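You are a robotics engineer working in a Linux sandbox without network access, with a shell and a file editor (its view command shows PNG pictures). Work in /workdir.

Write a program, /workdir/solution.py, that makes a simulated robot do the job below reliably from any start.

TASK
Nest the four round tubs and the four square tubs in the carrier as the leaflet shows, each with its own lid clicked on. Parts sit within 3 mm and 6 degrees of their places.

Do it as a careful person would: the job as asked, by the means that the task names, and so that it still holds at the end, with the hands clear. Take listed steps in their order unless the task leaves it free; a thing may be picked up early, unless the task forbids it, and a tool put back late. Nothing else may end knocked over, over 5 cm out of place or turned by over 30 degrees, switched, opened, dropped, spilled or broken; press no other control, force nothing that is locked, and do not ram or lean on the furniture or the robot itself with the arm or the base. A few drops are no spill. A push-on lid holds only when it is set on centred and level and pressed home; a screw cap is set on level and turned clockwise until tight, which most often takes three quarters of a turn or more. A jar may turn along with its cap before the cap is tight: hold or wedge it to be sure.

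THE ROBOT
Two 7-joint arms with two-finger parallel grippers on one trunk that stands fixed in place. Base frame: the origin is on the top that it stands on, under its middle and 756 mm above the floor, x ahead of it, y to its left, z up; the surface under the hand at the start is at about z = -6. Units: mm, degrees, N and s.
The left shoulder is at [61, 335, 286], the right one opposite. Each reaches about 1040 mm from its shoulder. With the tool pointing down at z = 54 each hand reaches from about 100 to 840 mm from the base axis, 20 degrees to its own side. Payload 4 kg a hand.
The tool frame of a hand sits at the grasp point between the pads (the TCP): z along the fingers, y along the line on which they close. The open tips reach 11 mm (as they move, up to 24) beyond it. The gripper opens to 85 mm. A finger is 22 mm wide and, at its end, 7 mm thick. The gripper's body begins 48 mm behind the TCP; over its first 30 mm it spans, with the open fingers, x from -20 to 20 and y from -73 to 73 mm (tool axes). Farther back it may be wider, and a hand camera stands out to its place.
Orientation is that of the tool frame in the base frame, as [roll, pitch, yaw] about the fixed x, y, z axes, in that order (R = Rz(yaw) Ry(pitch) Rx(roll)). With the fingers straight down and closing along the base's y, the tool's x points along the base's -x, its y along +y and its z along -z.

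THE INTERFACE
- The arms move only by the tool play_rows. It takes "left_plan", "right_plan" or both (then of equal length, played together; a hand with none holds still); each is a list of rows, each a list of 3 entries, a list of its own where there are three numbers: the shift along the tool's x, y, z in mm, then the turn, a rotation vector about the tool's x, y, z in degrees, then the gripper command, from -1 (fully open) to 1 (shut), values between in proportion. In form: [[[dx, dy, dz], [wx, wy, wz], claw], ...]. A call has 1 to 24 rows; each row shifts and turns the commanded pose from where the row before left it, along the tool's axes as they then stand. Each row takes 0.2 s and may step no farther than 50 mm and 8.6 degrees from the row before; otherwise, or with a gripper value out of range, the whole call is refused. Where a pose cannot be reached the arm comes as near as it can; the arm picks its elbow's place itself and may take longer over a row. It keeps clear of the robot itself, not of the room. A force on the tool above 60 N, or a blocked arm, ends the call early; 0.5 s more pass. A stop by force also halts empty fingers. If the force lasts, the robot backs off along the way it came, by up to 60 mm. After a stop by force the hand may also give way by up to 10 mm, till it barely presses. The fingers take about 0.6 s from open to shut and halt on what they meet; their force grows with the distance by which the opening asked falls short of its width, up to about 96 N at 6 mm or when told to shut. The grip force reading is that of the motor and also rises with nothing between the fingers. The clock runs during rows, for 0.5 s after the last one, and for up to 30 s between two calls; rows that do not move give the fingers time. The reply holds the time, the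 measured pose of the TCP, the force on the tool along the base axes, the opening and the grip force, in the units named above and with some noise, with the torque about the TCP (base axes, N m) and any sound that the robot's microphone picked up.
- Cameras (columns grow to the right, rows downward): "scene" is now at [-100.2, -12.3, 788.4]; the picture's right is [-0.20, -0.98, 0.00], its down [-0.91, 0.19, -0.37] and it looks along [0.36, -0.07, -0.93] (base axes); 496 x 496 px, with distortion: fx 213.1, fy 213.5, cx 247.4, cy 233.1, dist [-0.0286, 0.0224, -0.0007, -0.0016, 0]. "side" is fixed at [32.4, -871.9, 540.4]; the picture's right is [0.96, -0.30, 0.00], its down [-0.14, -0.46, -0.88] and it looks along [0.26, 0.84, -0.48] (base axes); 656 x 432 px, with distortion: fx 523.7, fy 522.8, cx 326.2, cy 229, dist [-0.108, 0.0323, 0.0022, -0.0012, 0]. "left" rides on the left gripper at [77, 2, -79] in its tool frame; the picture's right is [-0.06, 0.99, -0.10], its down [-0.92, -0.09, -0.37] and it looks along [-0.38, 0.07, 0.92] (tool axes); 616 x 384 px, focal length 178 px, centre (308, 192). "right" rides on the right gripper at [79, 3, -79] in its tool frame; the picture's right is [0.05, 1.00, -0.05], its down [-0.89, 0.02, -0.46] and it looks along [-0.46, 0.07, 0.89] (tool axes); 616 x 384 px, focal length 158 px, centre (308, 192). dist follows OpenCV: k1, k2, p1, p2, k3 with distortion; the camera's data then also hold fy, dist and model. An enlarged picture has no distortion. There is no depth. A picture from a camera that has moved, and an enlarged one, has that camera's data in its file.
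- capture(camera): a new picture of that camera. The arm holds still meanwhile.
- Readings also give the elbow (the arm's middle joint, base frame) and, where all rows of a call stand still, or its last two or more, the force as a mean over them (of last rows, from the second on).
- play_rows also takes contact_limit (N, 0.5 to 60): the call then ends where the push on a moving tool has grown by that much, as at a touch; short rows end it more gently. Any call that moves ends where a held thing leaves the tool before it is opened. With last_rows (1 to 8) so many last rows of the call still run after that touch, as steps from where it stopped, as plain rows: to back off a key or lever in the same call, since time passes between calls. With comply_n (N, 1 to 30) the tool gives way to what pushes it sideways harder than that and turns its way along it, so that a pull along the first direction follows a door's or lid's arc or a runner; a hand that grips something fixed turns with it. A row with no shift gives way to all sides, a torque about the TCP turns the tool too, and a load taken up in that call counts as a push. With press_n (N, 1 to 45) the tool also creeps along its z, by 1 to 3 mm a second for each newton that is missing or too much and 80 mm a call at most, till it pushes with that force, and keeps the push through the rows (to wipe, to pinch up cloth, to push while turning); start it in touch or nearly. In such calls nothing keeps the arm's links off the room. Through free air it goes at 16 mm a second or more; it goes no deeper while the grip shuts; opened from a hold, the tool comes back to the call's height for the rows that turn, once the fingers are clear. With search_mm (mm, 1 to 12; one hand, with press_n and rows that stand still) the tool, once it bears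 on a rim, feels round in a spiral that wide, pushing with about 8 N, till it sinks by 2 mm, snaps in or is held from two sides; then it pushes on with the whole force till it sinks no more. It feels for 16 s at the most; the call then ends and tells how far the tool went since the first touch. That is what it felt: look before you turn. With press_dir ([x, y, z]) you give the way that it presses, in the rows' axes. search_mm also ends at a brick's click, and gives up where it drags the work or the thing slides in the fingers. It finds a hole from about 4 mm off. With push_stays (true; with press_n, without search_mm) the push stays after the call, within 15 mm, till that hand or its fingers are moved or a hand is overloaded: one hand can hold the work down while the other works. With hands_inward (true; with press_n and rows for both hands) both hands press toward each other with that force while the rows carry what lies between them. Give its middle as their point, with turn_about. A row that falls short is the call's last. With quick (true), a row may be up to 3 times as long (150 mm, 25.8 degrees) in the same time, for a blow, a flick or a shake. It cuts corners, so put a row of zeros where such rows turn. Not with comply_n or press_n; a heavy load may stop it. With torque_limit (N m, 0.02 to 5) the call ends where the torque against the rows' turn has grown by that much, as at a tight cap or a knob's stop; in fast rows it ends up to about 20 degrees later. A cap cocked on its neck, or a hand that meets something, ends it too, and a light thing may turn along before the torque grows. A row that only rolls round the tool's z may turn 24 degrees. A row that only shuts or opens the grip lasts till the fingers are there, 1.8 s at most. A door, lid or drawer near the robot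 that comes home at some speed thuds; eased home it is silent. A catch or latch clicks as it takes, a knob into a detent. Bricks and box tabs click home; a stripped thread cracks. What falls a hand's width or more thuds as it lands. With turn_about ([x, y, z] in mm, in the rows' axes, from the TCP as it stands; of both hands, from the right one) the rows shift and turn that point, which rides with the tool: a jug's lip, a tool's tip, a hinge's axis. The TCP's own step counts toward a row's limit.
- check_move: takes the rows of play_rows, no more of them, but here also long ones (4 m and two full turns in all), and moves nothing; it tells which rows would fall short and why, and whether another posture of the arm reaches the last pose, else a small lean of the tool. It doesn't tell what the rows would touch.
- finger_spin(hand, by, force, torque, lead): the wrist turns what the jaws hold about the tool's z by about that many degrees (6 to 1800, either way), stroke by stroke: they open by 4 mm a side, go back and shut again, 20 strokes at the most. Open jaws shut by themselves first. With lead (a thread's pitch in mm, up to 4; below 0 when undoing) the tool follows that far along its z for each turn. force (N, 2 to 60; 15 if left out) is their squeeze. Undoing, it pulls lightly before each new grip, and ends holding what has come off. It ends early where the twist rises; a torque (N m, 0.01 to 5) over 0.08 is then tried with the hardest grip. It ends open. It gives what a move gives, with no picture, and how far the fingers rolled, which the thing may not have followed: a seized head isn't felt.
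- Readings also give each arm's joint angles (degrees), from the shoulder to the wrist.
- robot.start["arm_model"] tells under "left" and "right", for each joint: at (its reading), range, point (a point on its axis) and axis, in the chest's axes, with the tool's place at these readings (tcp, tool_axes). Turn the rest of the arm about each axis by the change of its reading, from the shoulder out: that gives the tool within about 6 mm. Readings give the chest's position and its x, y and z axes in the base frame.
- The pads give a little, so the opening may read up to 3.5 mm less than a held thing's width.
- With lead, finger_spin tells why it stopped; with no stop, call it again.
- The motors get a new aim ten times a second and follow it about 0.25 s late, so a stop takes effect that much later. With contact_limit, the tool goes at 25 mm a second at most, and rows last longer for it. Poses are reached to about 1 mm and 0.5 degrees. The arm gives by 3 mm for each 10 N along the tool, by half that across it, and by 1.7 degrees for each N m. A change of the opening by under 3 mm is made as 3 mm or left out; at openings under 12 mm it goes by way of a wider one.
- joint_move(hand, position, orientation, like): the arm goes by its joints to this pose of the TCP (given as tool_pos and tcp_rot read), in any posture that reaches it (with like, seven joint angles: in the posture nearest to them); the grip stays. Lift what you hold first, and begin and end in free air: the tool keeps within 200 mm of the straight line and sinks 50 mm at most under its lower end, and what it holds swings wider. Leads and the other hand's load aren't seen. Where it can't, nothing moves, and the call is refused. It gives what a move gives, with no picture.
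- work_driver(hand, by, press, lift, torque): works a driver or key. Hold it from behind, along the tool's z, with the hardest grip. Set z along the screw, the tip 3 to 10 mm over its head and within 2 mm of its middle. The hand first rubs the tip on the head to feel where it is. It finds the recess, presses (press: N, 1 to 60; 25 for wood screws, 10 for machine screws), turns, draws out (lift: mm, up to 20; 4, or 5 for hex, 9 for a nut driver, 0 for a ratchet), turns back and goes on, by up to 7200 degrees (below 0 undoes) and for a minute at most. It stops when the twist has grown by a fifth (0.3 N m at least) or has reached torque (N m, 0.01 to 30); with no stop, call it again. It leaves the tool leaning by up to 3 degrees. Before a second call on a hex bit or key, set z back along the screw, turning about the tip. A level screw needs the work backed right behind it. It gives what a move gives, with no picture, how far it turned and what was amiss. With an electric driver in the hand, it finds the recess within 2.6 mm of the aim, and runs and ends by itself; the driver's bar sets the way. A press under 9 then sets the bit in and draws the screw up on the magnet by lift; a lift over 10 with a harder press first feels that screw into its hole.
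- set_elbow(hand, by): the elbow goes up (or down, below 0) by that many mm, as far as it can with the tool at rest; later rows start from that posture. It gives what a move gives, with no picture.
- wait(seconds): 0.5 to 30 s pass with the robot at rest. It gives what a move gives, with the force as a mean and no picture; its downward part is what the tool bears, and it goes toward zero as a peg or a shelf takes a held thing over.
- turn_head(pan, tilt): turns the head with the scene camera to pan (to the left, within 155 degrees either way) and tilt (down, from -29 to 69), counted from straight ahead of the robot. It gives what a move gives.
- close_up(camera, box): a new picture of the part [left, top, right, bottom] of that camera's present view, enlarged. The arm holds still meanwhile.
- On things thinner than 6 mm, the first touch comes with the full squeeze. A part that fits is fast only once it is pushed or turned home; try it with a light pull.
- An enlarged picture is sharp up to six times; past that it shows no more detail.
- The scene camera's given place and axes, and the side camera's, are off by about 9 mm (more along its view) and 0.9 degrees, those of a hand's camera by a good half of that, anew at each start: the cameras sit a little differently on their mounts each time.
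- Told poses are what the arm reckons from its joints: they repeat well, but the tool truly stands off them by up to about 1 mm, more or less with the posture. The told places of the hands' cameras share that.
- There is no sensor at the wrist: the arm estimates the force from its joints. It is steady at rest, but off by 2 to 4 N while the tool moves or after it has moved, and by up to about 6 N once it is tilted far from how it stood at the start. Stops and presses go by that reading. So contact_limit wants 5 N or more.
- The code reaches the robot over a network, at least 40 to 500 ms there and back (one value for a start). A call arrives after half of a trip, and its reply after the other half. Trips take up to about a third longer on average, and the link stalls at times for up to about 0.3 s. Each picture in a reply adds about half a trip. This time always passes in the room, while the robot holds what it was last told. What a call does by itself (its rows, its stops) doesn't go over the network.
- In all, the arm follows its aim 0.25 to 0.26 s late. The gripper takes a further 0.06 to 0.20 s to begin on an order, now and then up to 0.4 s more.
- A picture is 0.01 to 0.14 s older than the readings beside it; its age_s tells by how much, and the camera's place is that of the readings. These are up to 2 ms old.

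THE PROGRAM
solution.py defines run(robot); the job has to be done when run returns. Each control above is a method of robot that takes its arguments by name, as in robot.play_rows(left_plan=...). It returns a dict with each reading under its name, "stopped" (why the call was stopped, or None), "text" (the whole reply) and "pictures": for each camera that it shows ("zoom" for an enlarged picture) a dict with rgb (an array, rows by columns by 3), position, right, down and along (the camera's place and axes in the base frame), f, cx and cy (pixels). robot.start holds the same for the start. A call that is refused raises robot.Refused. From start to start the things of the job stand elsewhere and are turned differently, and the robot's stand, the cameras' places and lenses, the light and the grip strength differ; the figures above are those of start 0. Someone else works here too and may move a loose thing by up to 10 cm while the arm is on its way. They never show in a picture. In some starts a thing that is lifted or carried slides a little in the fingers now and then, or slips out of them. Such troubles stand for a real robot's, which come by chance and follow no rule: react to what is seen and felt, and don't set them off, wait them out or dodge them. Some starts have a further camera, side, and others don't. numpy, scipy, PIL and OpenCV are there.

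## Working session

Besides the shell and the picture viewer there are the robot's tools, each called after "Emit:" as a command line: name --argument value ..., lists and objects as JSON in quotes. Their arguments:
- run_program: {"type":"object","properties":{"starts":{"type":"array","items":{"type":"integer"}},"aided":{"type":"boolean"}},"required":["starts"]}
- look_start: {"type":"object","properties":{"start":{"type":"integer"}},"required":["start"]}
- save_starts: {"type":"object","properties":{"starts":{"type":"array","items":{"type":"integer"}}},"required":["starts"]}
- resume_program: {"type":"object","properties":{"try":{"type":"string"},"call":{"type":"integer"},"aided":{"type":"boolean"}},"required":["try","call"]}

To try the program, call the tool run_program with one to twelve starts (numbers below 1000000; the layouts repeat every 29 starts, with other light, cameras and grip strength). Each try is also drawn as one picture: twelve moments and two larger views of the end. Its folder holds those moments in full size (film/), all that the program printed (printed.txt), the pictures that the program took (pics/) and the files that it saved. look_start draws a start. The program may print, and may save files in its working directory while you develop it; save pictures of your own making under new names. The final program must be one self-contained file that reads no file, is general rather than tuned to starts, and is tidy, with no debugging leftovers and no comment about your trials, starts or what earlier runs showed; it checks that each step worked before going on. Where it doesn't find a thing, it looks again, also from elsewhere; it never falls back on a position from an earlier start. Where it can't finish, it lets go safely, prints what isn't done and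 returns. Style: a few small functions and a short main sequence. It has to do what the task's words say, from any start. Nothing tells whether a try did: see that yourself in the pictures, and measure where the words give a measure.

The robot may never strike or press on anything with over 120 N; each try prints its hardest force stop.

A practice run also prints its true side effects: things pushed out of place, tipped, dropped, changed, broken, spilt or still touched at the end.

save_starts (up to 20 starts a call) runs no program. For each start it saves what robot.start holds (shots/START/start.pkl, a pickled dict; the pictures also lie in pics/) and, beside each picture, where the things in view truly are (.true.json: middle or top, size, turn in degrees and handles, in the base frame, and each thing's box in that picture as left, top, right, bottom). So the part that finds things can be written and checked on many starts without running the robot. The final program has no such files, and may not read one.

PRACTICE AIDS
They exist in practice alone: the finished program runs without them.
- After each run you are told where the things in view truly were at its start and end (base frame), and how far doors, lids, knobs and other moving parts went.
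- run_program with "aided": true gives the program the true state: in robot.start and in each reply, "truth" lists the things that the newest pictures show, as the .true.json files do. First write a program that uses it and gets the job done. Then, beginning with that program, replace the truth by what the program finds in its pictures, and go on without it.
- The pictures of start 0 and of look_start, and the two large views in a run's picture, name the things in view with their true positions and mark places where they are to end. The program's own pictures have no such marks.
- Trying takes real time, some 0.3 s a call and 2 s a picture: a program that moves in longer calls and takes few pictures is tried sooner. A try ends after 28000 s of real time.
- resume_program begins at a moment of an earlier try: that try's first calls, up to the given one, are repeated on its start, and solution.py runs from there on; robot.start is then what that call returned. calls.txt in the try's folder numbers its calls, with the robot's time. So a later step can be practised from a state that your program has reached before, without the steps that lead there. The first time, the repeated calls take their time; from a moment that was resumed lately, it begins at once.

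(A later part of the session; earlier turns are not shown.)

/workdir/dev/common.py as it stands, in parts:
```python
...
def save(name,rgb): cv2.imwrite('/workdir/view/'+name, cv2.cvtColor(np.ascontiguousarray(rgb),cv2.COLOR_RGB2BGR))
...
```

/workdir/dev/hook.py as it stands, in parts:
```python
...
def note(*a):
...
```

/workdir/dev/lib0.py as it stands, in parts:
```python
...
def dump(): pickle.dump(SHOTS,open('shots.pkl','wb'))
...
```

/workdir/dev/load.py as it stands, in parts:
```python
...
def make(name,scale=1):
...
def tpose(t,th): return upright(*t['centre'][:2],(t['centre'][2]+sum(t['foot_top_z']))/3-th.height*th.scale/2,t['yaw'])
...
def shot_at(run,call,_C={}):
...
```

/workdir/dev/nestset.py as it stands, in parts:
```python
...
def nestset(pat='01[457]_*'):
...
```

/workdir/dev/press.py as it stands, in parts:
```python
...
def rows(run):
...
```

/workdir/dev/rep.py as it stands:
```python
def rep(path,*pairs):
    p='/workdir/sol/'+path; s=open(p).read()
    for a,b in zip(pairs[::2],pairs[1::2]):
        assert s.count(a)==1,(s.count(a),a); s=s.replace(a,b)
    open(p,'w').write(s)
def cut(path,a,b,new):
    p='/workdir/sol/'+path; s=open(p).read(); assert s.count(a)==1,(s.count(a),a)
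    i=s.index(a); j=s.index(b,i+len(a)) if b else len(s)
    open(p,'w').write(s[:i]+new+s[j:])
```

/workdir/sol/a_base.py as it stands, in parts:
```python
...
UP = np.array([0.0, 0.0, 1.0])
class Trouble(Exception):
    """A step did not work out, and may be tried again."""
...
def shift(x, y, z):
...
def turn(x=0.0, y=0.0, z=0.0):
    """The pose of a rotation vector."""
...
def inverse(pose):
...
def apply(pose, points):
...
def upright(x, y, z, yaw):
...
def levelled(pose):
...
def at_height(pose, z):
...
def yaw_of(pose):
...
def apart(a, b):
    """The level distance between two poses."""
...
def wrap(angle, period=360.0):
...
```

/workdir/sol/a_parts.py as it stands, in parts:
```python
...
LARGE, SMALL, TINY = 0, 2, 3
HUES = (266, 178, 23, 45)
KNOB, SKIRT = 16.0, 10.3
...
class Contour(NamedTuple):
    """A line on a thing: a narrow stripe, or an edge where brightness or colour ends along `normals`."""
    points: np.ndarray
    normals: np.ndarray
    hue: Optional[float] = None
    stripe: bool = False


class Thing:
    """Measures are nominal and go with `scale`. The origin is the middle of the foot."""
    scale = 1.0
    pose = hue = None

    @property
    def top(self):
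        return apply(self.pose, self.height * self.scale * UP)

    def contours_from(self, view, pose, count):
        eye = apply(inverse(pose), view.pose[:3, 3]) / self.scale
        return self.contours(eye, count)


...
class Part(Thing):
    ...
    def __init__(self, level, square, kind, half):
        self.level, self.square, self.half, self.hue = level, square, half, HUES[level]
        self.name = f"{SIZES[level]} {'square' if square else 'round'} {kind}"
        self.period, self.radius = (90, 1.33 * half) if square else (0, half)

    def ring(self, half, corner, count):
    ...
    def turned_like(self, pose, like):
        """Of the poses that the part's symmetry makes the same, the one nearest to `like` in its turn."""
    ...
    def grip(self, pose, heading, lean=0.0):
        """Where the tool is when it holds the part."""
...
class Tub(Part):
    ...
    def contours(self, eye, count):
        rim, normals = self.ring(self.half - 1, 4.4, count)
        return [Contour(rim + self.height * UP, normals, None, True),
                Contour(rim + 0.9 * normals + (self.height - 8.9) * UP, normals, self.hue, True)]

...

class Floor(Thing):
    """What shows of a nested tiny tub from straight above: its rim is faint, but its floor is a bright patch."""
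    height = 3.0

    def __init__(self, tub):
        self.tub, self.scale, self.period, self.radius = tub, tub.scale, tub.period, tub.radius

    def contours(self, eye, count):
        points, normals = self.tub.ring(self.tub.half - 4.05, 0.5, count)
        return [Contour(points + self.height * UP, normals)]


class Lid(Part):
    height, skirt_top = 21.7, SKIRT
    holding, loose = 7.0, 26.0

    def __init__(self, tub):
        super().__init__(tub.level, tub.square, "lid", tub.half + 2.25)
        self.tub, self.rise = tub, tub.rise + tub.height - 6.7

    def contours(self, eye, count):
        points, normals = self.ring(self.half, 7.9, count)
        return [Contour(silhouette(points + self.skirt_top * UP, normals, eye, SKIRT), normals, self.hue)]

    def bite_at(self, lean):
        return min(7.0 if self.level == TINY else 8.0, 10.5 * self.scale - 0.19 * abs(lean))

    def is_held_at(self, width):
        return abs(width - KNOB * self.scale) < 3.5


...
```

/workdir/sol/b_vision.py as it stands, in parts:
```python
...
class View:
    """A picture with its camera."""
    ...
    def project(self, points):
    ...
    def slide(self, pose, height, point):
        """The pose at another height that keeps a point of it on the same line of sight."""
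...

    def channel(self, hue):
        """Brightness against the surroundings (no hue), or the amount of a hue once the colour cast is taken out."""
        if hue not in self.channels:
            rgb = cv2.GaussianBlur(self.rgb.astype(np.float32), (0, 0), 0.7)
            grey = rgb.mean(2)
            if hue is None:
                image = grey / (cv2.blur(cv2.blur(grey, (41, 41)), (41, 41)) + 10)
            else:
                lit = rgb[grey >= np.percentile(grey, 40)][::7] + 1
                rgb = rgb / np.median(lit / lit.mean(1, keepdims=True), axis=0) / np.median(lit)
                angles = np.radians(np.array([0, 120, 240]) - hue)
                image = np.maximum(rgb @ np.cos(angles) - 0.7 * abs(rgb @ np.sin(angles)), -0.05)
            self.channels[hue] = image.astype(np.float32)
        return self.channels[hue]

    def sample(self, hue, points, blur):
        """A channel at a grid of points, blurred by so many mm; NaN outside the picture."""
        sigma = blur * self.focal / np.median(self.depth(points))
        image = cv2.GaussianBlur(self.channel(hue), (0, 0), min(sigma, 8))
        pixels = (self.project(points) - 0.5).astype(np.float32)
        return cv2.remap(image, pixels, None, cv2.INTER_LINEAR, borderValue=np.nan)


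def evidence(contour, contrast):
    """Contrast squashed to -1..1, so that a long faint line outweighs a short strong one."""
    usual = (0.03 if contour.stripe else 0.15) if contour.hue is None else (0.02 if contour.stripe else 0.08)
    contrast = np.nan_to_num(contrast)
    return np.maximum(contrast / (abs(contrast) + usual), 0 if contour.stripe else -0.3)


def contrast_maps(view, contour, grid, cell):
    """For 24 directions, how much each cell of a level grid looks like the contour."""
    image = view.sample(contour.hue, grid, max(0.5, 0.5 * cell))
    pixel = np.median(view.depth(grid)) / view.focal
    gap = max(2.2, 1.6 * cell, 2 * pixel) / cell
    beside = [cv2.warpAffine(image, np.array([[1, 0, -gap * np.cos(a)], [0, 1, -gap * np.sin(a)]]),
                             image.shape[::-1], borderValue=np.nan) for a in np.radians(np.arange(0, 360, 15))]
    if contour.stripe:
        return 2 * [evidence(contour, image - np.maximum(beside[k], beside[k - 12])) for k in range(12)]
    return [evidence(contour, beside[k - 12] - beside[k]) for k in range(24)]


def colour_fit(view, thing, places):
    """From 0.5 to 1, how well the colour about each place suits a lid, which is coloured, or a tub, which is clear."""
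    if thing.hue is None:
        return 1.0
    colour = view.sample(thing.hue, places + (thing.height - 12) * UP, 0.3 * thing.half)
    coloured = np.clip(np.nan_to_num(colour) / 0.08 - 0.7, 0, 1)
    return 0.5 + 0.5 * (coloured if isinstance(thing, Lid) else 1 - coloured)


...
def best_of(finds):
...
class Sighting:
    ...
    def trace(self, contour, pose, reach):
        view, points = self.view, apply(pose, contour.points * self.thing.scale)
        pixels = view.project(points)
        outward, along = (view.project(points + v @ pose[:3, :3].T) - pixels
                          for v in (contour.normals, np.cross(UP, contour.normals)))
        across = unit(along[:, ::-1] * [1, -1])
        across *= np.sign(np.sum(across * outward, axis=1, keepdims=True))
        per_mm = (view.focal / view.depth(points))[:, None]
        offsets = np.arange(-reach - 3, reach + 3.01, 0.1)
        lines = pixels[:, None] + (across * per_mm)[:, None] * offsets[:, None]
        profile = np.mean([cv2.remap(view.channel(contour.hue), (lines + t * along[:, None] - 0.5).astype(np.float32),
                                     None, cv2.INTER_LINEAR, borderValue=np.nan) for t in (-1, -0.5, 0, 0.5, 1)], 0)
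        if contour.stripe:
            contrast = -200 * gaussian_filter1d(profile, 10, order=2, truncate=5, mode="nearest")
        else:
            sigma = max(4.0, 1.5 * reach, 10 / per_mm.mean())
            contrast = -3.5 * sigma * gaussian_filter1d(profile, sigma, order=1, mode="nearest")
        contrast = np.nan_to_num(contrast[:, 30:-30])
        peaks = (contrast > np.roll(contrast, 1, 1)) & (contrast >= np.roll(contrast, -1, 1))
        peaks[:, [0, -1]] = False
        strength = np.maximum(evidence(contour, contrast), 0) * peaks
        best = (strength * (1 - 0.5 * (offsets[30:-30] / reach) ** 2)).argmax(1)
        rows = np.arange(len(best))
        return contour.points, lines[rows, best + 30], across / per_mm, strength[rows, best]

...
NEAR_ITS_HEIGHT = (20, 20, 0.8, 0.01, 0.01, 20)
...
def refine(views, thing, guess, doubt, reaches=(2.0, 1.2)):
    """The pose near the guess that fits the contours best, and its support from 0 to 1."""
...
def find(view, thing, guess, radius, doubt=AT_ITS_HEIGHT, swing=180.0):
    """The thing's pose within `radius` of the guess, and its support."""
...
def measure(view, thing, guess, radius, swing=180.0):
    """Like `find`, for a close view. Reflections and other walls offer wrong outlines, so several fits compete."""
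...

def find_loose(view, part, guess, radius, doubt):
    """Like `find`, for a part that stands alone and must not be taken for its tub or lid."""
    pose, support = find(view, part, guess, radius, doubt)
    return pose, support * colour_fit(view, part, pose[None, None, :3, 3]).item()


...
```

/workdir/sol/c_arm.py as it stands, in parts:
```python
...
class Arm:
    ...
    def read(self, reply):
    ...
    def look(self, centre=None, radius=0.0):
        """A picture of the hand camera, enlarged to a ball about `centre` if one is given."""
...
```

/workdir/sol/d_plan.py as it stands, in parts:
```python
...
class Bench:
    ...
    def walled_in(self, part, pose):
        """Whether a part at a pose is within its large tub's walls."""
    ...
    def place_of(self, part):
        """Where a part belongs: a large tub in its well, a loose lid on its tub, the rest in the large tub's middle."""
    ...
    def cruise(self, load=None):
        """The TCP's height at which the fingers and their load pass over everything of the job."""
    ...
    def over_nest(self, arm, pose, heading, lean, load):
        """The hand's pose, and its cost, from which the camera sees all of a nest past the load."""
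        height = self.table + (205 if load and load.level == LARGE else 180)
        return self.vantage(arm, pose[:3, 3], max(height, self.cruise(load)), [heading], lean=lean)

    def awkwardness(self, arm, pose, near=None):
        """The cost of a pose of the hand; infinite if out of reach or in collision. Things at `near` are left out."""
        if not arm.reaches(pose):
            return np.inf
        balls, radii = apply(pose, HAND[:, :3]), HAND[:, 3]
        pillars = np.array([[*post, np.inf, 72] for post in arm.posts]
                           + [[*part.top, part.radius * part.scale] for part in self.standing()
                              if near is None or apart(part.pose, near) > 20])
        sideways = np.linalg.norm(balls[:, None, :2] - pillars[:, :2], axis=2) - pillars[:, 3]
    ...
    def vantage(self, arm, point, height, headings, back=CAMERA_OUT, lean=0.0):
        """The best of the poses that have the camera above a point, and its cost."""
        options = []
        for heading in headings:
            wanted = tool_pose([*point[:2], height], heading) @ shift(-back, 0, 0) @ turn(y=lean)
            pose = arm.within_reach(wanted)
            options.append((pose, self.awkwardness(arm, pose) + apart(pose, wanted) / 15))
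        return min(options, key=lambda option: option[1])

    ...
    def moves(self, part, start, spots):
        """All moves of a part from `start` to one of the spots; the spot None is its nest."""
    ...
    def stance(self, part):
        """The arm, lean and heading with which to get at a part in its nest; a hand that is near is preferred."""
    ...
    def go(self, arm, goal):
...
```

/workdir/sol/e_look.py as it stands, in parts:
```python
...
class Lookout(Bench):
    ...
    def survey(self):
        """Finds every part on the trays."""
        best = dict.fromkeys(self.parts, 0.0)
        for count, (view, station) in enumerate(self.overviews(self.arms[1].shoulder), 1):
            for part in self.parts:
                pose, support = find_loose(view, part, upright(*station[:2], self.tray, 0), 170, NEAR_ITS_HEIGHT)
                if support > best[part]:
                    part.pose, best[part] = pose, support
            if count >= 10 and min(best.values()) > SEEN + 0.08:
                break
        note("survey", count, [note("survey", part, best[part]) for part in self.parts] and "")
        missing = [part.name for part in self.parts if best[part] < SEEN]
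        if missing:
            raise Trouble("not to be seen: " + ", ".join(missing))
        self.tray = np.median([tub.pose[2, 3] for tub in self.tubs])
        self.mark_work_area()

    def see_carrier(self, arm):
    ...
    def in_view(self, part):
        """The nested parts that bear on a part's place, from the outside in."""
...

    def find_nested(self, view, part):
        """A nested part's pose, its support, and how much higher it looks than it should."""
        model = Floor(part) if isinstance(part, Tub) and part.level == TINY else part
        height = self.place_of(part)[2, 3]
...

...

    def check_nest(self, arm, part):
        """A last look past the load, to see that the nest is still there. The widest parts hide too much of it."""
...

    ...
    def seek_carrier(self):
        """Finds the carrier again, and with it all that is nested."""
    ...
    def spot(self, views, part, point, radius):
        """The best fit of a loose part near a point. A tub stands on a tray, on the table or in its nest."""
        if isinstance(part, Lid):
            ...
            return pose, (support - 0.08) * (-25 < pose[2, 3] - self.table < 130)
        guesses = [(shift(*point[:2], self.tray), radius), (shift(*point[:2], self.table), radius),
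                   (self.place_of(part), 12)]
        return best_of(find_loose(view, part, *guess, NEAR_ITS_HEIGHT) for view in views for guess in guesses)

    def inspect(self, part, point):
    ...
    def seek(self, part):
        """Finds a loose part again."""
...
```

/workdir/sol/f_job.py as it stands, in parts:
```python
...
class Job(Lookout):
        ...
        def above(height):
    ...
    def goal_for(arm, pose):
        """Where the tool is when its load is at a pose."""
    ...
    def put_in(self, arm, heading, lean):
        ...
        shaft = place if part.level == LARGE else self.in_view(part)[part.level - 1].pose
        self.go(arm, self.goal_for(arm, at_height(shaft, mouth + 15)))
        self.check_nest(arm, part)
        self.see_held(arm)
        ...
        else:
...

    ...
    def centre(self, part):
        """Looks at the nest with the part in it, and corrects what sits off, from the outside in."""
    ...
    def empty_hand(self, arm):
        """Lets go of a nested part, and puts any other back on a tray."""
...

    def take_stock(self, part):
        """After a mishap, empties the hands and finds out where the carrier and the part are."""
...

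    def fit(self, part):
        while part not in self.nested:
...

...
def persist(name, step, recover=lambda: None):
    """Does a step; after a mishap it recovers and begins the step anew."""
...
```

View /workdir/view/a.png

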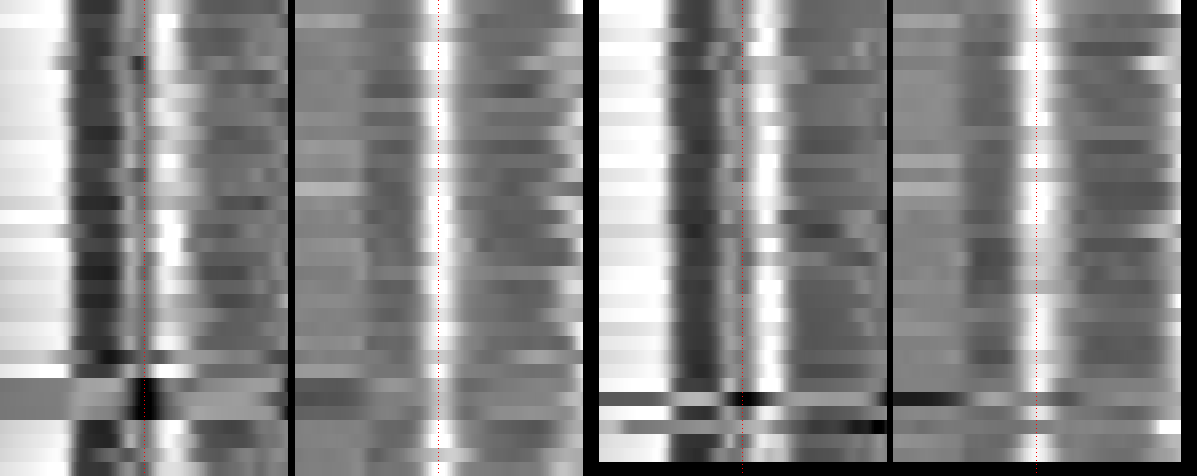

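```bash
cd /workdir && cat > dev/tinyfit.py <<'E'
exec(open('/workdir/dev/load.py').read())
D=pickle.load(open('/tmp/tiny.pkl','rb'))
class M(Thing):
    def __init__(s,tub,kind): s.tub,s.scale,s.period,s.radius,s.kind=tub,tub.scale,tub.period,tub.radius,kind; s.height=3 if kind=='f' else 26
    def contours(s,eye,count):
        o=[]
        if 'b' in s.kind: o+=s.tub.contours(eye,count)[1:]
        if 'f' in s.kind: o+=Floor(s.tub).contours(eye,count)
        return o
rng=np.random.default_rng(0); R={}
for name,q,things in D:
    n,sc,P=things[-1]; th=make(n,sc); q['rgb']=cv2.imdecode(q['png'],1); v=View(q,q['error']); g=shift(*rng.normal(0,1.5,2),0)@P@turn(z=rng.normal(0,2))
    sm=make(things[-2][0],sc); ps,_=measure(v,sm,things[-2][2],9,20); bias=(v.slide(ps,things[-2][2][2,3],(sm.height-8)*UP)-things[-2][2])[:2,3]*0
    for kind in ('f','b','bf','b!','bf!'):
        m=M(th,kind.strip('!'))
        if '!' in kind: p,s=best_of([refine([v],m,g,NEAR_ITS_HEIGHT),find(v,m,g,9,NEAR_ITS_HEIGHT,20)])
        else: p,s=measure(v,m,g,9,20)
        dz=p[2,3]-P[2,3]; p=v.slide(p,P[2,3],(m.height-8)*UP)
        R.setdefault((kind,'lid' in q['part']),[]).append((np.linalg.norm((p-P)[:2,3]),s,abs(wrap(yaw_of(p)-yaw_of(P),90))*th.square,dz))
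for k,r in sorted(R.items()):
    r=np.array(r); print(k,len(r),'err rms %.2f'%np.sqrt((r[:,0]**2).mean()),np.sort(r[:,0])[-5:],'sup',np.percentile(r[:,1],[0,5,50]),'ang',np.sort(r[:,2])[-3:],'dz',np.percentile(r[:,3],[0,50,100]))
E
python3 dev/tinyfit.py
```

```text
('b', False) 67 err rms 1.35 [1.74 2.16 2.35 3.24 8.14] sup [0.32 0.5  0.63] ang [0.76 0.79 1.04] dz [-22.21  -1.43  14.88]
('b', True) 63 err rms 0.90 [1.68 1.7  1.91 2.01 2.22] sup [0.5  0.55 0.63] ang [0.87 0.87 1.13] dz [-3.89 -1.43  1.02]
('b!', False) 67 err rms 1.50 [ 1.75  1.87  2.18  2.34 10.05] sup [0.23 0.51 0.63] ang [0.82 0.83 1.11] dz [-2.54 -0.93  0.5 ]
('b!', True) 63 err rms 0.90 [1.68 1.69 1.93 2.01 2.22] sup [0.5  0.55 0.63] ang [0.87 0.87 1.07] dz [-2.51 -0.98  0.54]
('bf', False) 67 err rms 1.57 [ 1.8   2.2   2.38  3.91 10.09] sup [0.21 0.29 0.61] ang [0.69 0.72 1.02] dz [-2.99 -0.96  2.02]
('bf', True) 63 err rms 0.92 [1.7  1.71 1.97 2.1  2.26] sup [0.53 0.54 0.6 ] ang [0.84 0.84 1.1 ] dz [-3.26 -0.96  1.42]
('bf!', False) 67 err rms 1.65 [ 1.8   2.21  2.39  5.69 10.09] sup [0.21 0.28 0.61] ang [0.69 0.7  1.  ] dz [-2.4  -0.69  0.76]
('bf!', True) 63 err rms 0.92 [1.71 1.71 1.98 2.1  2.26] sup [0.53 0.54 0.6 ] ang [0.83 0.87 1.1 ] dz [-2.51 -0.7   1.01]
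('f', False) 67 err rms 1.78 [ 1.87  2.28  2.42  6.9  10.65] sup [0.27 0.34 0.58] ang [0.77 0.81 0.94] dz [-2.22  0.03 44.15]
('f', True) 63 err rms 0.93 [1.73 1.73 2.01 2.17 2.33] sup [0.47 0.53 0.58] ang [0.77 0.83 1.25] dz [-2.57  0.03  2.36]
```

```bash
cd /workdir && sed -e "s/for kind in ('f','b','bf','b!','bf!')/for kind in ('b',)/" -e "s/^        R.setdefault/        if np.linalg.norm((p-P)[:2,3])>1.7 or s<.52: print(name,n,q['hand'],(p-P)[:2,3],'%.2f %.1f'%(s,dz),'small',(v.slide(ps,things[-2][2][2,3],(sm.height-8)*UP)-things[-2][2])[:2,3],(v.pose-P)[:3,3])\n        R.setdefault/" dev/tinyfit.py > /tmp/t.py && python3 /tmp/t.py
```

```text
014_start13:447 tiny square tub right [ 0.58 -1.6 ] 0.61 -1.3 small [ 0.9  -0.94] [ -6.13   1.52 214.43]
014_start2:465 tiny round tub right [-1.71 -1.61] 0.70 -2.5 small [-1.69 -1.16] [ -3.47   7.21 220.  ]
014_start2:577 tiny round tub right [-1.49 -1.65] 0.69 -2.5 small [-1.49 -1.26] [ -4.58   6.4  234.3 ]
014_start20:322 tiny round tub left [-1.33  1.13] 0.71 -2.2 small [-1.33  0.19] [ 22.23  -0.21 223.46]
014_start20:355 tiny square tub right [ 0.09 -2.16] 0.72 -3.3 small [-0.12 -1.65] [  6.71   2.07 220.23]
015_start8:344 tiny round tub right [ 0.3  -0.73] 0.51 -0.4 small [-0.19 -0.27] [  4.31  -3.14 229.67]
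015_start8:393 tiny square tub right [-0.42  0.06] 0.50 -0.6 small [-0.21 -0.02] [  6.84  -3.36 229.75]
017_start7:422 tiny round tub right [-1.9  0.2] 0.64 -2.1 small [-1.59  0.15] [ -0.24   5.3  234.85]
017_start7:507 tiny square tub right [-2.    0.14] 0.58 -0.7 small [-1.49 -0.48] [  0.91   6.26 236.24]
018_start22:349 tiny square tub left [ 0.6  -0.53] 0.50 -3.7 small [ 0.4  -0.66] [  7.73   2.82 251.83]
018_start34:359 tiny round tub right [-1.65 -0.42] 0.61 -0.8 small [-1.82  0.39] [-11.49  -3.74 246.85]
023_start26:507 tiny round tub left [-0.44 -0.31] 0.51 -1.0 small [ 0.08 -0.82] [  5.57   0.6  246.31]
023_start39:448 tiny round tub left [ 0.11 -0.25] 0.43 -1.8 small [-0.38 -0.43] [  7.52  -8.23 249.64]
023_start39:482 tiny square tub right [1.43 2.9 ] 0.32 -22.2 small [1.4  0.45] [  1.51   3.99 250.06]
023_start40:398 tiny round tub left [-1.02 -0.08] 0.52 -1.4 small [-0.5   0.46] [  1.64   1.37 238.72]
023_start49:384 tiny square tub right [ 4.64 -6.69] 0.44 14.9 small [ 0.29 -0.09] [ 82.26   0.59 252.12]
('b', False) 67 err rms 1.35 [1.74 2.16 2.35 3.24 8.14] sup [0.32 0.5  0.63] ang [0.76 0.79 1.04] dz [-22.21  -1.43  14.88]
('b', True) 63 err rms 0.90 [1.68 1.7  1.91 2.01 2.22] sup [0.5  0.55 0.63] ang [0.87 0.87 1.13] dz [-3.89 -1.43  1.02]
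```

```bash
cd /workdir && cat > /tmp/t.py <<'E'
exec(open('/workdir/dev/load.py').read())
ims=[]
for run,c,n in (('023_start39',482,'tiny square tub'),('023_start39',528,'tiny square tub'),('023_start39',448,'tiny round tub'),('023_start26',551,'tiny round tub')):
    q=shot_at(run,c); v=View(q,q['error']); th=make(n,q['scale']); P=tpose(q['truth'][n],th); x,y=v.project(P[:3,3]+20*UP).astype(int)
    cr=lambda a:cv2.resize(a[y-75:y+75,x-75:x+75],None,fx=2,fy=2,interpolation=cv2.INTER_CUBIC)
    g=lambda a:np.dstack([np.clip(a,0,255).astype(np.uint8)]*3)
    ims.append(np.concatenate([g(cr(v.channel(45))*2500+100),g((cr(v.channel(None))-.95)*1000+128)]))
save('a.png',np.concatenate(ims,1))
E
python3 /tmp/t.py
```

```text
(no output)
```

View /workdir/view/a.png

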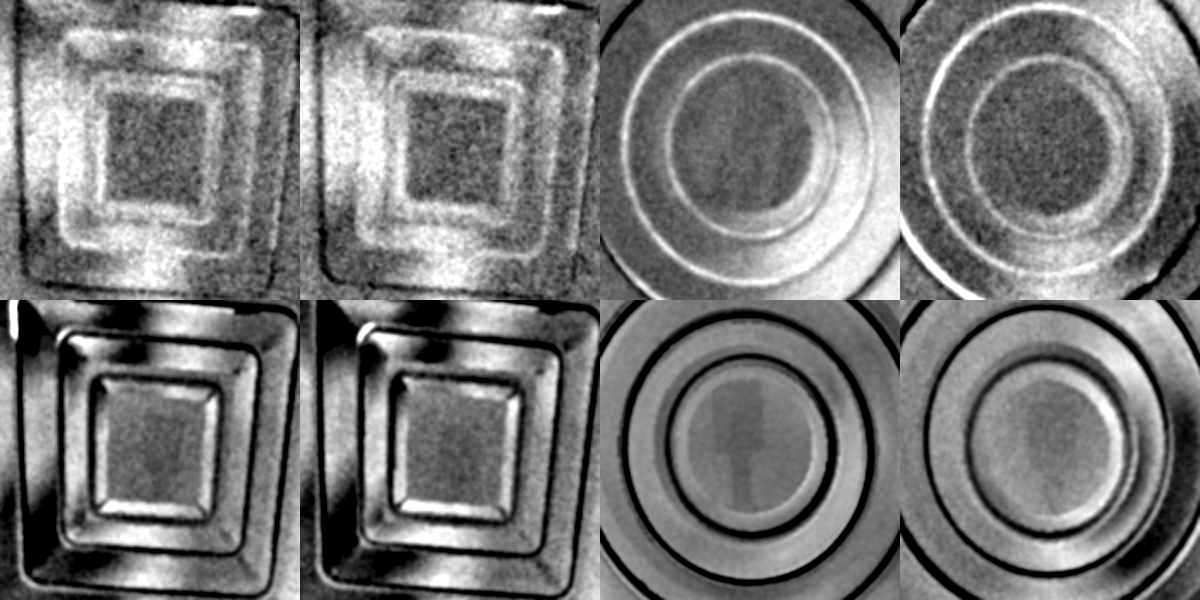

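```bash
cd /workdir && cat > /tmp/e.py <<'E'
from rep import *
rep('a_parts.py','''    """A line on a thing: a narrow stripe, or an edge where brightness or colour ends along `normals`."""
    points: np.ndarray
    normals: np.ndarray
    hue: Optional[float] = None
''','''    """A line on a thing: a narrow stripe of a tone, or an edge where the tone ends along `normals`."""
    points: np.ndarray
    normals: np.ndarray
    tone: str = "bright"
''','HUES = (266, 178, 23, 45)','HUES = {"purple": 266, "teal": 178, "orange": 23, "yellow": 45}',
'pose = hue = None','pose = colour = None',
'self.half, self.hue = level, square, half, HUES[level]','self.half, self.colour = level, square, half, list(HUES)[level]',
'normals, None, True)','normals, "bright", True)','normals, self.hue, True)','normals, self.colour, True)','normals, self.hue)]','normals, self.colour)]')
cut('a_parts.py','class Floor(Thing):','class Lid(','''class Nested(Tub):
    """A tub in its nest, from straight above. Unless its level faces catch the light, its band is all that shows."""

    def __init__(self, tub, glinting):
        super().__init__(tub.level, tub.square)
        self.scale, self.glinting = tub.scale, glinting

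    def contours(self, eye, count):
        rim, band = super().contours(eye, count)
        points, normals = self.ring(self.half - 4.05, 0.5, count)
        glint = Contour(points + 3 * UP, normals) if self.level == TINY else rim
        return [band, glint if self.glinting else band._replace(tone="dark")]


''')
cut('b_vision.py','    def channel(self, hue):','    def sample(','''    def channel(self, tone):
        """Brightness or darkness against the surroundings, or the amount of a colour once the cast is taken out."""
        if tone not in self.channels:
            rgb = cv2.GaussianBlur(self.rgb.astype(np.float32), (0, 0), 0.7)
            grey = rgb.mean(2)
            if tone in HUES:
                lit = rgb[grey >= np.percentile(grey, 40)][::7] + 1
                rgb = rgb / np.median(lit / lit.mean(1, keepdims=True), axis=0) / np.median(lit)
                angles = np.radians(np.array([0, 120, 240]) - HUES[tone])
                image = np.maximum(rgb @ np.cos(angles) - 0.7 * abs(rgb @ np.sin(angles)), -0.05)
            else:
                image = (grey if tone == "bright" else -grey) / (cv2.blur(cv2.blur(grey, (41, 41)), (41, 41)) + 10)
            self.channels[tone] = image.astype(np.float32)
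        return self.channels[tone]

''')
rep('b_vision.py','def sample(self, hue,','def sample(self, tone,','self.channel(hue), (0, 0)','self.channel(tone), (0, 0)',
'usual = (0.03 if contour.stripe else 0.15) if contour.hue is None else (0.02 if contour.stripe else 0.08)','usual = (0.02 if contour.stripe else 0.08) if contour.tone in HUES else (0.03 if contour.stripe else 0.15)',
'view.sample(contour.hue','view.sample(contour.tone','thing.hue is None','thing.colour is None','view.sample(thing.hue','view.sample(thing.colour','view.channel(contour.hue)','view.channel(contour.tone)')
E
PYTHONPATH=dev python3 /tmp/e.py; grep -n "hue" sol/*.py; cat > dev/nestfit2.py <<'E'
exec(open('/workdir/dev/nestset.py').read())
rng=np.random.default_rng(0); rows=[]
for i,(name,view,things) in enumerate(nestset(sys.argv[1])):
    if i%int(sys.argv[2]): continue
    q=view.__defaults__[0]; v=view()
    for th in things:
        if type(th) is not Tub: continue
        P=th.pose; g=shift(*rng.normal(0,1.5,2),0)@P@turn(z=rng.normal(0,2)); r=[]
        for gl in (True,False):
            p,s=measure(v,Nested(th,gl),g,9,20); dz=p[2,3]-P[2,3]; p=v.slide(p,P[2,3],(th.height-8)*UP); r+=[*(p-P)[:2,3],s,dz]
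        rows.append((name,th.level,th.square,'centre' in q['stack'],np.hypot(*(v.pose-P)[:2,3]),r))
    q.pop('rgb')
pickle.dump(rows,open(sys.argv[3],'wb'))
E
(python3 dev/nestfit2.py '023_start[234][069]' 2 /tmp/n1.pkl & python3 dev/nestfit2.py '023_start[2-5][1-58]' 4 /tmp/n2.pkl; wait); cat > /tmp/t.py <<'E'
import pickle,numpy as np
np.set_printoptions(precision=2,suppress=True,linewidth=200)
R=pickle.load(open('/tmp/n1.pkl','rb'))+pickle.load(open('/tmp/n2.pkl','rb'))
for dull in (1,0):
  for lv in range(4):
    a=np.array([r[5] for r in R if r[1]==lv and (r[0][9:11] in('26','39','40'))==dull and r[4]<50])
    o=[]
    for k in (0,4):
        e=np.hypot(a[:,k],a[:,k+1]); o.append('rms %.2f max %.1f sup %s dz %s'%(np.sqrt((e**2).mean()),e.max(),np.percentile(a[:,k+2],[0,50]),np.percentile(a[:,k+3],[0,50,100]).round(1)))
    print(dull,lv,len(a),' | '.join(o),'darkwins %.2f'%(a[:,6]>a[:,2]).mean())
E
python3 /tmp/t.py
```

```text
1 0 33 rms 0.83 max 1.3 sup [0.56 0.68] dz [0.8 1.3 1.7] | rms 0.88 max 1.8 sup [0.43 0.55] dz [-2.2 -0.6  5.9] darkwins 0.39
1 1 22 rms 0.84 max 1.6 sup [0.38 0.53] dz [1.2 2.6 4.1] | rms 0.65 max 1.0 sup [0.5  0.61] dz [-1.7 -0.9 -0.1] darkwins 0.68
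1 2 15 rms 0.82 max 1.5 sup [0.33 0.36] dz [-1.5 -1.3 -0.7] | rms 0.81 max 1.6 sup [0.67 0.76] dz [-1.9 -1.6 -1.4] darkwins 1.00
1 3 7 rms 1.75 max 4.1 sup [0.22 0.27] dz [-1.7 -1.4  0.7] | rms 0.86 max 1.3 sup [0.48 0.65] dz [-3.  -2.  -1.7] darkwins 1.00
0 0 67 rms 0.79 max 1.7 sup [0.46 0.73] dz [-0.6  0.5  2.3] | rms 0.80 max 1.7 sup [0.43 0.62] dz [-3.1 -1.1  0.2] darkwins 0.25
0 1 49 rms 0.89 max 2.0 sup [0.55 0.69] dz [0.2 1.6 3.2] | rms 0.84 max 1.9 sup [0.38 0.53] dz [-4.5 -2.7 -0.6] darkwins 0.08
0 2 27 rms 0.67 max 1.6 sup [0.59 0.67] dz [-1.   0.   1.7] | rms 0.61 max 1.3 sup [0.4 0.5] dz [-3.5 -1.6 -0.1] darkwins 0.04
0 3 8 rms 0.77 max 1.5 sup [0.58 0.6 ] dz [-1.7 -0.7  0.2] | rms 0.72 max 1.2 sup [0.47 0.51] dz [-1.4 -0.9  0. ] darkwins 0.00
```

```bash
cd /workdir && cat > /tmp/e.py <<'E'
from rep import *
cut('e_look.py','    def find_nested(self','    def check_nest(','''    def find_nested(self, view, part, guess):
        """A part's pose in its nest, or None. A large one can come to rest too high, and then it doesn't count."""
        models = [part] if isinstance(part, Lid) else [Nested(part, glinting) for glinting in (True, False)]
        guess = at_height(levelled(guess), self.place_of(part)[2, 3])
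        pose, support = best_of(measure(view, model, guess, 9, swing=20) for model in models)
        proud = pose[2, 3] - guess[2, 3]
        pose = view.slide(pose, guess[2, 3], (part.height - 8) * UP)
        note("nest", part, support, pose, proud, "resid", (pose - guess)[:2, 3])
        return pose if support > 0.3 and -7 < proud < (3.5 if part.level == LARGE else 7) else None

    def see_nest(self, arm, part):
        """Measures what decides a part's place, and the part itself if it is there."""
        outer = self.tubs[part.square]
        if outer not in self.nested:
            self.see_carrier(arm)
            return
        view = arm.look(outer.top, outer.radius + 16)
        for thing in self.in_view(part):
            pose = self.find_nested(view, thing, thing.pose)
            if pose is None:
                raise Trouble(f"the {thing.name} is not seen in its nest")
            thing.pose = pose

''')
E
PYTHONPATH=dev python3 /tmp/e.py
cat > /tmp/t.py <<'E'
exec(open('/workdir/dev/nestset.py').read())
R={}
for i,(name,view,things) in enumerate(nestset('023_*')):
    q=view.__defaults__[0]; th=things[-1]
    if 'centre' not in q['stack'] or type(th) is not Tub or th.level==3 or i%2: continue
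    t=Tub(th.level+1,th.square); t.scale=th.scale; g=shift(0,0,3)@th.pose; v=view()
    p,s=best_of(measure(v,Nested(t,gl),g,9,20) for gl in (True,False)); R.setdefault((t.level,t.square),[]).append((round(float(s),2),round(p[2,3]-g[2,3]))); q.pop('rgb')
for k in sorted(R): print(k,len(R[k]),sorted(R[k])[-5:])
E
python3 /tmp/t.py; python3 - <<'E'
import glob,re,numpy as np
R={}
for f in glob.glob('/workdir/runs/02[23]_*/moves.txt'):
    for l in open(f):
        m=re.match(r'# \d+ nest (\w+) \w+ (\w+) (\S+) (\S+)',l)
        if m: R.setdefault((m[2],m[1]),[]).append((float(m[3]),float(m[4])))
for k in sorted(R): a=np.array(R[k]); print(k,len(a),np.percentile(a[:,0],[0,1,5,50]).round(2),np.percentile(a[:,1],[0,1,50,99,100]).round(1))
E
```

```text
(1, False) 13 [(0.28, -6), (0.28, -5), (0.29, -7), (0.29, -2), (0.3, -3)]
(1, True) 6 [(0.25, -2), (0.27, -6), (0.27, -4), (0.29, -5), (0.31, -5)]
(2, False) 10 [(0.39, -16), (0.42, -17), (0.42, -14), (0.47, -16), (0.48, -15)]
(2, True) 7 [(0.33, 2), (0.33, 3), (0.33, 6), (0.34, 1), (0.35, -13)]
(3, False) 12 [(0.17, 14), (0.21, 66), (0.21, 67), (0.21, 74), (0.26, 57)]
(3, True) 11 [(0.27, 5), (0.27, 15), (0.3, 46), (0.36, 12), (0.39, 8)]
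('lid', 'large') 31 [0.54 0.54 0.63 0.77] [-0.8 -0.7  0.2  1.2  1.3]
('lid', 'medium') 39 [0.69 0.69 0.69 0.78] [-1.8 -1.6 -0.3  0.6  0.6]
('lid', 'small') 37 [0.66 0.66 0.78 0.85] [-3.2 -3.  -1.2  0.2  0.2]
('lid', 'tiny') 49 [0.64 0.64 0.81 0.85] [-3.7 -3.6 -0.5  1.2  1.3]
('tub', 'large') 602 [0.25 0.33 0.56 0.71] [-0.5 -0.2  0.8  2.3  5.6]
('tub', 'medium') 443 [0.36 0.43 0.48 0.67] [-0.6  0.2  1.8  3.9  4. ]
('tub', 'small') 277 [0.32 0.33 0.36 0.68] [-5.9 -3.5  0.1  1.9  2.4]
('tub', 'tiny') 101 [0.24 0.24 0.27 0.59] [-12.8 -10.2   0.2  44.9  46. ]
```

```bash
cd /workdir && cat > /tmp/e.py <<'E'
from rep import *
rep('e_look.py','''        return pose if support > 0.3 and -7''','''        enough = 0.3 if any(arm.load for arm in self.arms) else 0.38
        return pose if support > enough and -7''',
'''        """The best fit of a loose part near a point. A tub stands on a tray, on the table or in its nest."""''','''        """The best fit of a loose part near a point. A tub stands on a tray or on the table."""''',
'''        guesses = [(shift(*point[:2], self.tray), radius), (shift(*point[:2], self.table), radius),
                   (self.place_of(part), 12)]
        return best_of(find_loose(view, part, *guess, NEAR_ITS_HEIGHT) for view in views for guess in guesses)
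''','''        return best_of(find_loose(view, part, shift(*point[:2], ground), radius)
                       for view in views for ground in (self.tray, self.table))
''','upright(*station[:2], self.tray, 0), 170, NEAR_ITS_HEIGHT)','shift(*station[:2], self.tray), 170)')
rep('b_vision.py','def find_loose(view, part, guess, radius, doubt):','def find_loose(view, part, guess, radius):','pose, support = find(view, part, guess, radius, doubt)','pose, support = find(view, part, guess, radius, NEAR_ITS_HEIGHT)')
rep('d_plan.py','''        """The hand's pose, and its cost, from which the camera sees all of a nest past the load."""
        height = self.table + (205 if load and load.level == LARGE else 180)
        return self.vantage(arm, pose[:3, 3], max(height, self.cruise(load)), [heading], lean=lean)
''','''        """The hand's pose, and its cost, from which the camera sees all of a nest past the load.

        With the heading in which the hand works there, what is left of the camera's error cancels out.
        """
        height = max(self.table + (205 if load and load.level == LARGE else 180), self.cruise(load))
        best, least = self.vantage(arm, pose[:3, 3], height, [heading], lean=lean)
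        for swing in (40, -40, 80, -80):
            if least > 3 + abs(swing) / 40:
                turned, cost = self.vantage(arm, pose[:3, 3], height, [heading + swing], lean=lean)
                best, least = min((best, least), (turned, cost + 3 + abs(swing) / 40), key=lambda option: option[1])
        return best, least
''','apart(pose, wanted) / 15))','(apart(pose, wanted) / 22) ** 2))')
rep('f_job.py','''        self.go(arm, self.goal_for(arm, at_height(shaft, mouth + 15)))
''','''        shaft = part.turned_like(shaft, part.grip(shaft, heading, lean) @ arm.held)
        self.go(arm, at_height(shaft, mouth + 15) @ inverse(arm.held))
''')
cut('f_job.py','    def take_stock(','    def fit(','''    def is_in_nest(self, part):
        """Looks whether a part sits in its nest."""
        arm, lean, heading = self.stance(part)
        place = self.place_of(part)
        self.go(arm, self.over_nest(arm, place, heading, lean, None)[0])
        pose = self.find_nested(arm.look(apply(place, part.height * UP), 75), part, place)
        if pose is not None:
            part.pose = pose
        return pose is not None

    def take_stock(self, part):
        """After a mishap, empties the hands and finds the carrier and the part. A lid counts only if it has clicked."""
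        for arm in self.arms:
            persist(part.name, lambda: self.empty_hand(arm))
        if part not in self.nested:
            part.pose = at_height(levelled(part.pose), self.table)
        self.seek_carrier()
        near = apart(part.pose, self.place_of(part)) < 25
        counts = near and (isinstance(part, Tub) or part in self.nested) and self.is_in_nest(part)
        self.nested = [other for other in self.nested if other is not part] + ([part] if counts else [])
        if not counts:
            self.seek(part)
        if isinstance(part, Lid) and part.level != LARGE and not self.walled_in(part, part.pose):
            self.centre(part.tub)

''')
E
PYTHONPATH=dev python3 /tmp/e.py; python3 dev/offline.py 2>&1 | tail -30; python3 dev/drift.py 023_start9 | cut -c1-200 | head -30
```

```text
0 l r l l l r r r l l r r r l l+6>l t5
1 r l r l l l l l r l l l r l l t3
2 r l-12(21) l l>r l l-18>r l r r l>r r l-6>r l r l>r t11
3 r r l r l l r r r r r r-6>l r r r t3
4 r l-6(10) r l>r r l-12>r r l>r r l>r r l>r r l>r l t11
5 r l r l>r r l>r r r l>r l-12>r r l>r r l r t7
6 l l-18(32) l l>r l l>r l r l l>r l r l l>r l t4
7 l r r l l r l l>r l l>r l l l l r t3
8 l r l r l l l r r r r r-12>l r r r t3
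9 l r r r r l l r+6>l r r-6>l l r r l r t3
10 r l l r l r-18>l l l r r>l l r-18>l l r r t6
11 l r r l r l l r r l l l l l l t3
12 r l-6(13) l l>r l l-18>r l l>r l r r l>r r l l>r t12
13 r l r r r l r r-18>l l l-6>r r r-25>r l r-6>r r t5
14 r l l l l l l l l l r l l l l t2
15 l r l r r l-12>l r l>r l l>r r l r l l t4
16 l l l l l l r l-6>l l r-6>l r l l r r t5
17 l r l r l r l r l r l l>r l l>r l>r t9
18 l l r l l l l l r l l r l r r t3
19 l r l l l r r l-6>l l r l r l r l+6>r t5
20 l r(16) l r(16) r(16) l-6>l l r(17) l r(17) l r(16) l l>r(16) l t7
21 r l r l l l l r>l r r>l l l+12>l r l r>l t12
22 l r r l l l-6>l l l l l r l l r r t4
23 r l r l r l l r-6>l r l-18>l l r l l-6>l l t4
24 l r l r-6>r l-18>l r-25>r r l r l r l-12>l r l l t5
25 l l r r r l r l+12>l r l r l l r r t5
26 l r r r r r-12>r r l r l r l-6>r l l+6>l l t7
27 r l l l l l-12>l l r l l l l-6>l l l r t5
28 l l-12(20) l l>r l l-6>r l l>r l l>r l r l l>r l>r t15
023_start9
  96 large round tub    before                     |                     |[276.0, 31.0]
 115 large round tub    after  -1 0                |                     |[276.0, 31.0]
 146 large square tub   after  -1 0                | +1 0                |[276.0, 31.0]
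 159 large square tub   after  -1 0                |  0 0                |[276.0, 31.0]
 190 medium round tub   after  -1 0  0 0           |  0 0                |[276.0, 31.0]
 221 medium square tub  after  -1 0  0 0           |  0 0 -1 0           |[276.0, 31.0]
 236 medium square tub  after  -1 0  0 0           |  0 0  0 0           |[276.0, 31.0]
 269 small round tub    after  -1 0  0 0  0-1      |  0 0  0 0           |[276.0, 31.0]
 301 small square tub   after  -1 0  0 0  0-1      |  0 0  0 0  0-1      |[276.0, 31.0]
 317 small square tub   after  -1 0  0 0  0-1      |  0 0  0 0  0 0      |[276.0, 31.0]
 351 tiny round tub     after  -1 0  0 0  0-1 +1 0 |  0 0  0 0  0 0      |[276.0, 31.0]
 414 tiny square tub    after  -1 0  0 0  0-1 +1 0 |  0 0  0 0  0 0  0-1 |[276.0, 31.0]
 456 tiny round lid     after  -1 0  0 0 -1+1  0+1 |  0 0  0 0  0 0  0-1 |[276.0, 31.0]
 472 tiny round lid     after  -1 0  0 0  0 0  0 0 |  0 0  0 0  0 0  0-1 |[276.0, 31.0]
 532 tiny square lid    after  -1 0  0 0  0 0  0 0 |  0 0  0 0  0 0  0 0 |[276.0, 31.0]
 582 small square lid   after  -1 0  0 0  0 0  0 0 |  0 0  0 0 -1 0  0 0 |[276.0, 31.0]
 629 small round lid    after  -1 0  0 0 +1 0 +1-1 |  0 0  0 0 -1 0  0 0 |[276.0, 31.0]
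 669 medium round lid   after  -1 0 -1+1 +1 0 +1-1 |  0 0  0 0 -1 0  0 0 |[276.0, 31.0]
 688 medium round lid   after  -1 0 -1-1 +1-2 +1-2 |  0 0  0 0 -1 0  0 0 |[276.0, 31.0]
 709 medium round lid   after  -1 0  0-1  0-1 +1-2 |  0 0  0 0 -1 0  0 0 |[276.0, 31.0]
 728 medium round lid   after  -1 0  0 0 +1-1 +2-2 |  0 0  0 0 -1 0  0 0 |[276.0, 31.0]
 774 medium square lid  after  -1 0  0 0 +1-1 +2-2 |  0 0 +1 0  0 0  0 0 |[276.0, 31.0]
 851 large square lid   after  -1 0  0 0 +1-1 +2-2 | +1 0 +1 0  0 0  0 0 |[276.0, 31.0]
 870 large square lid   after  -1 0  0 0 +1-1 +2-2 |  0 0  0 0  0 0  0 0 |[276.0, 31.0]
```

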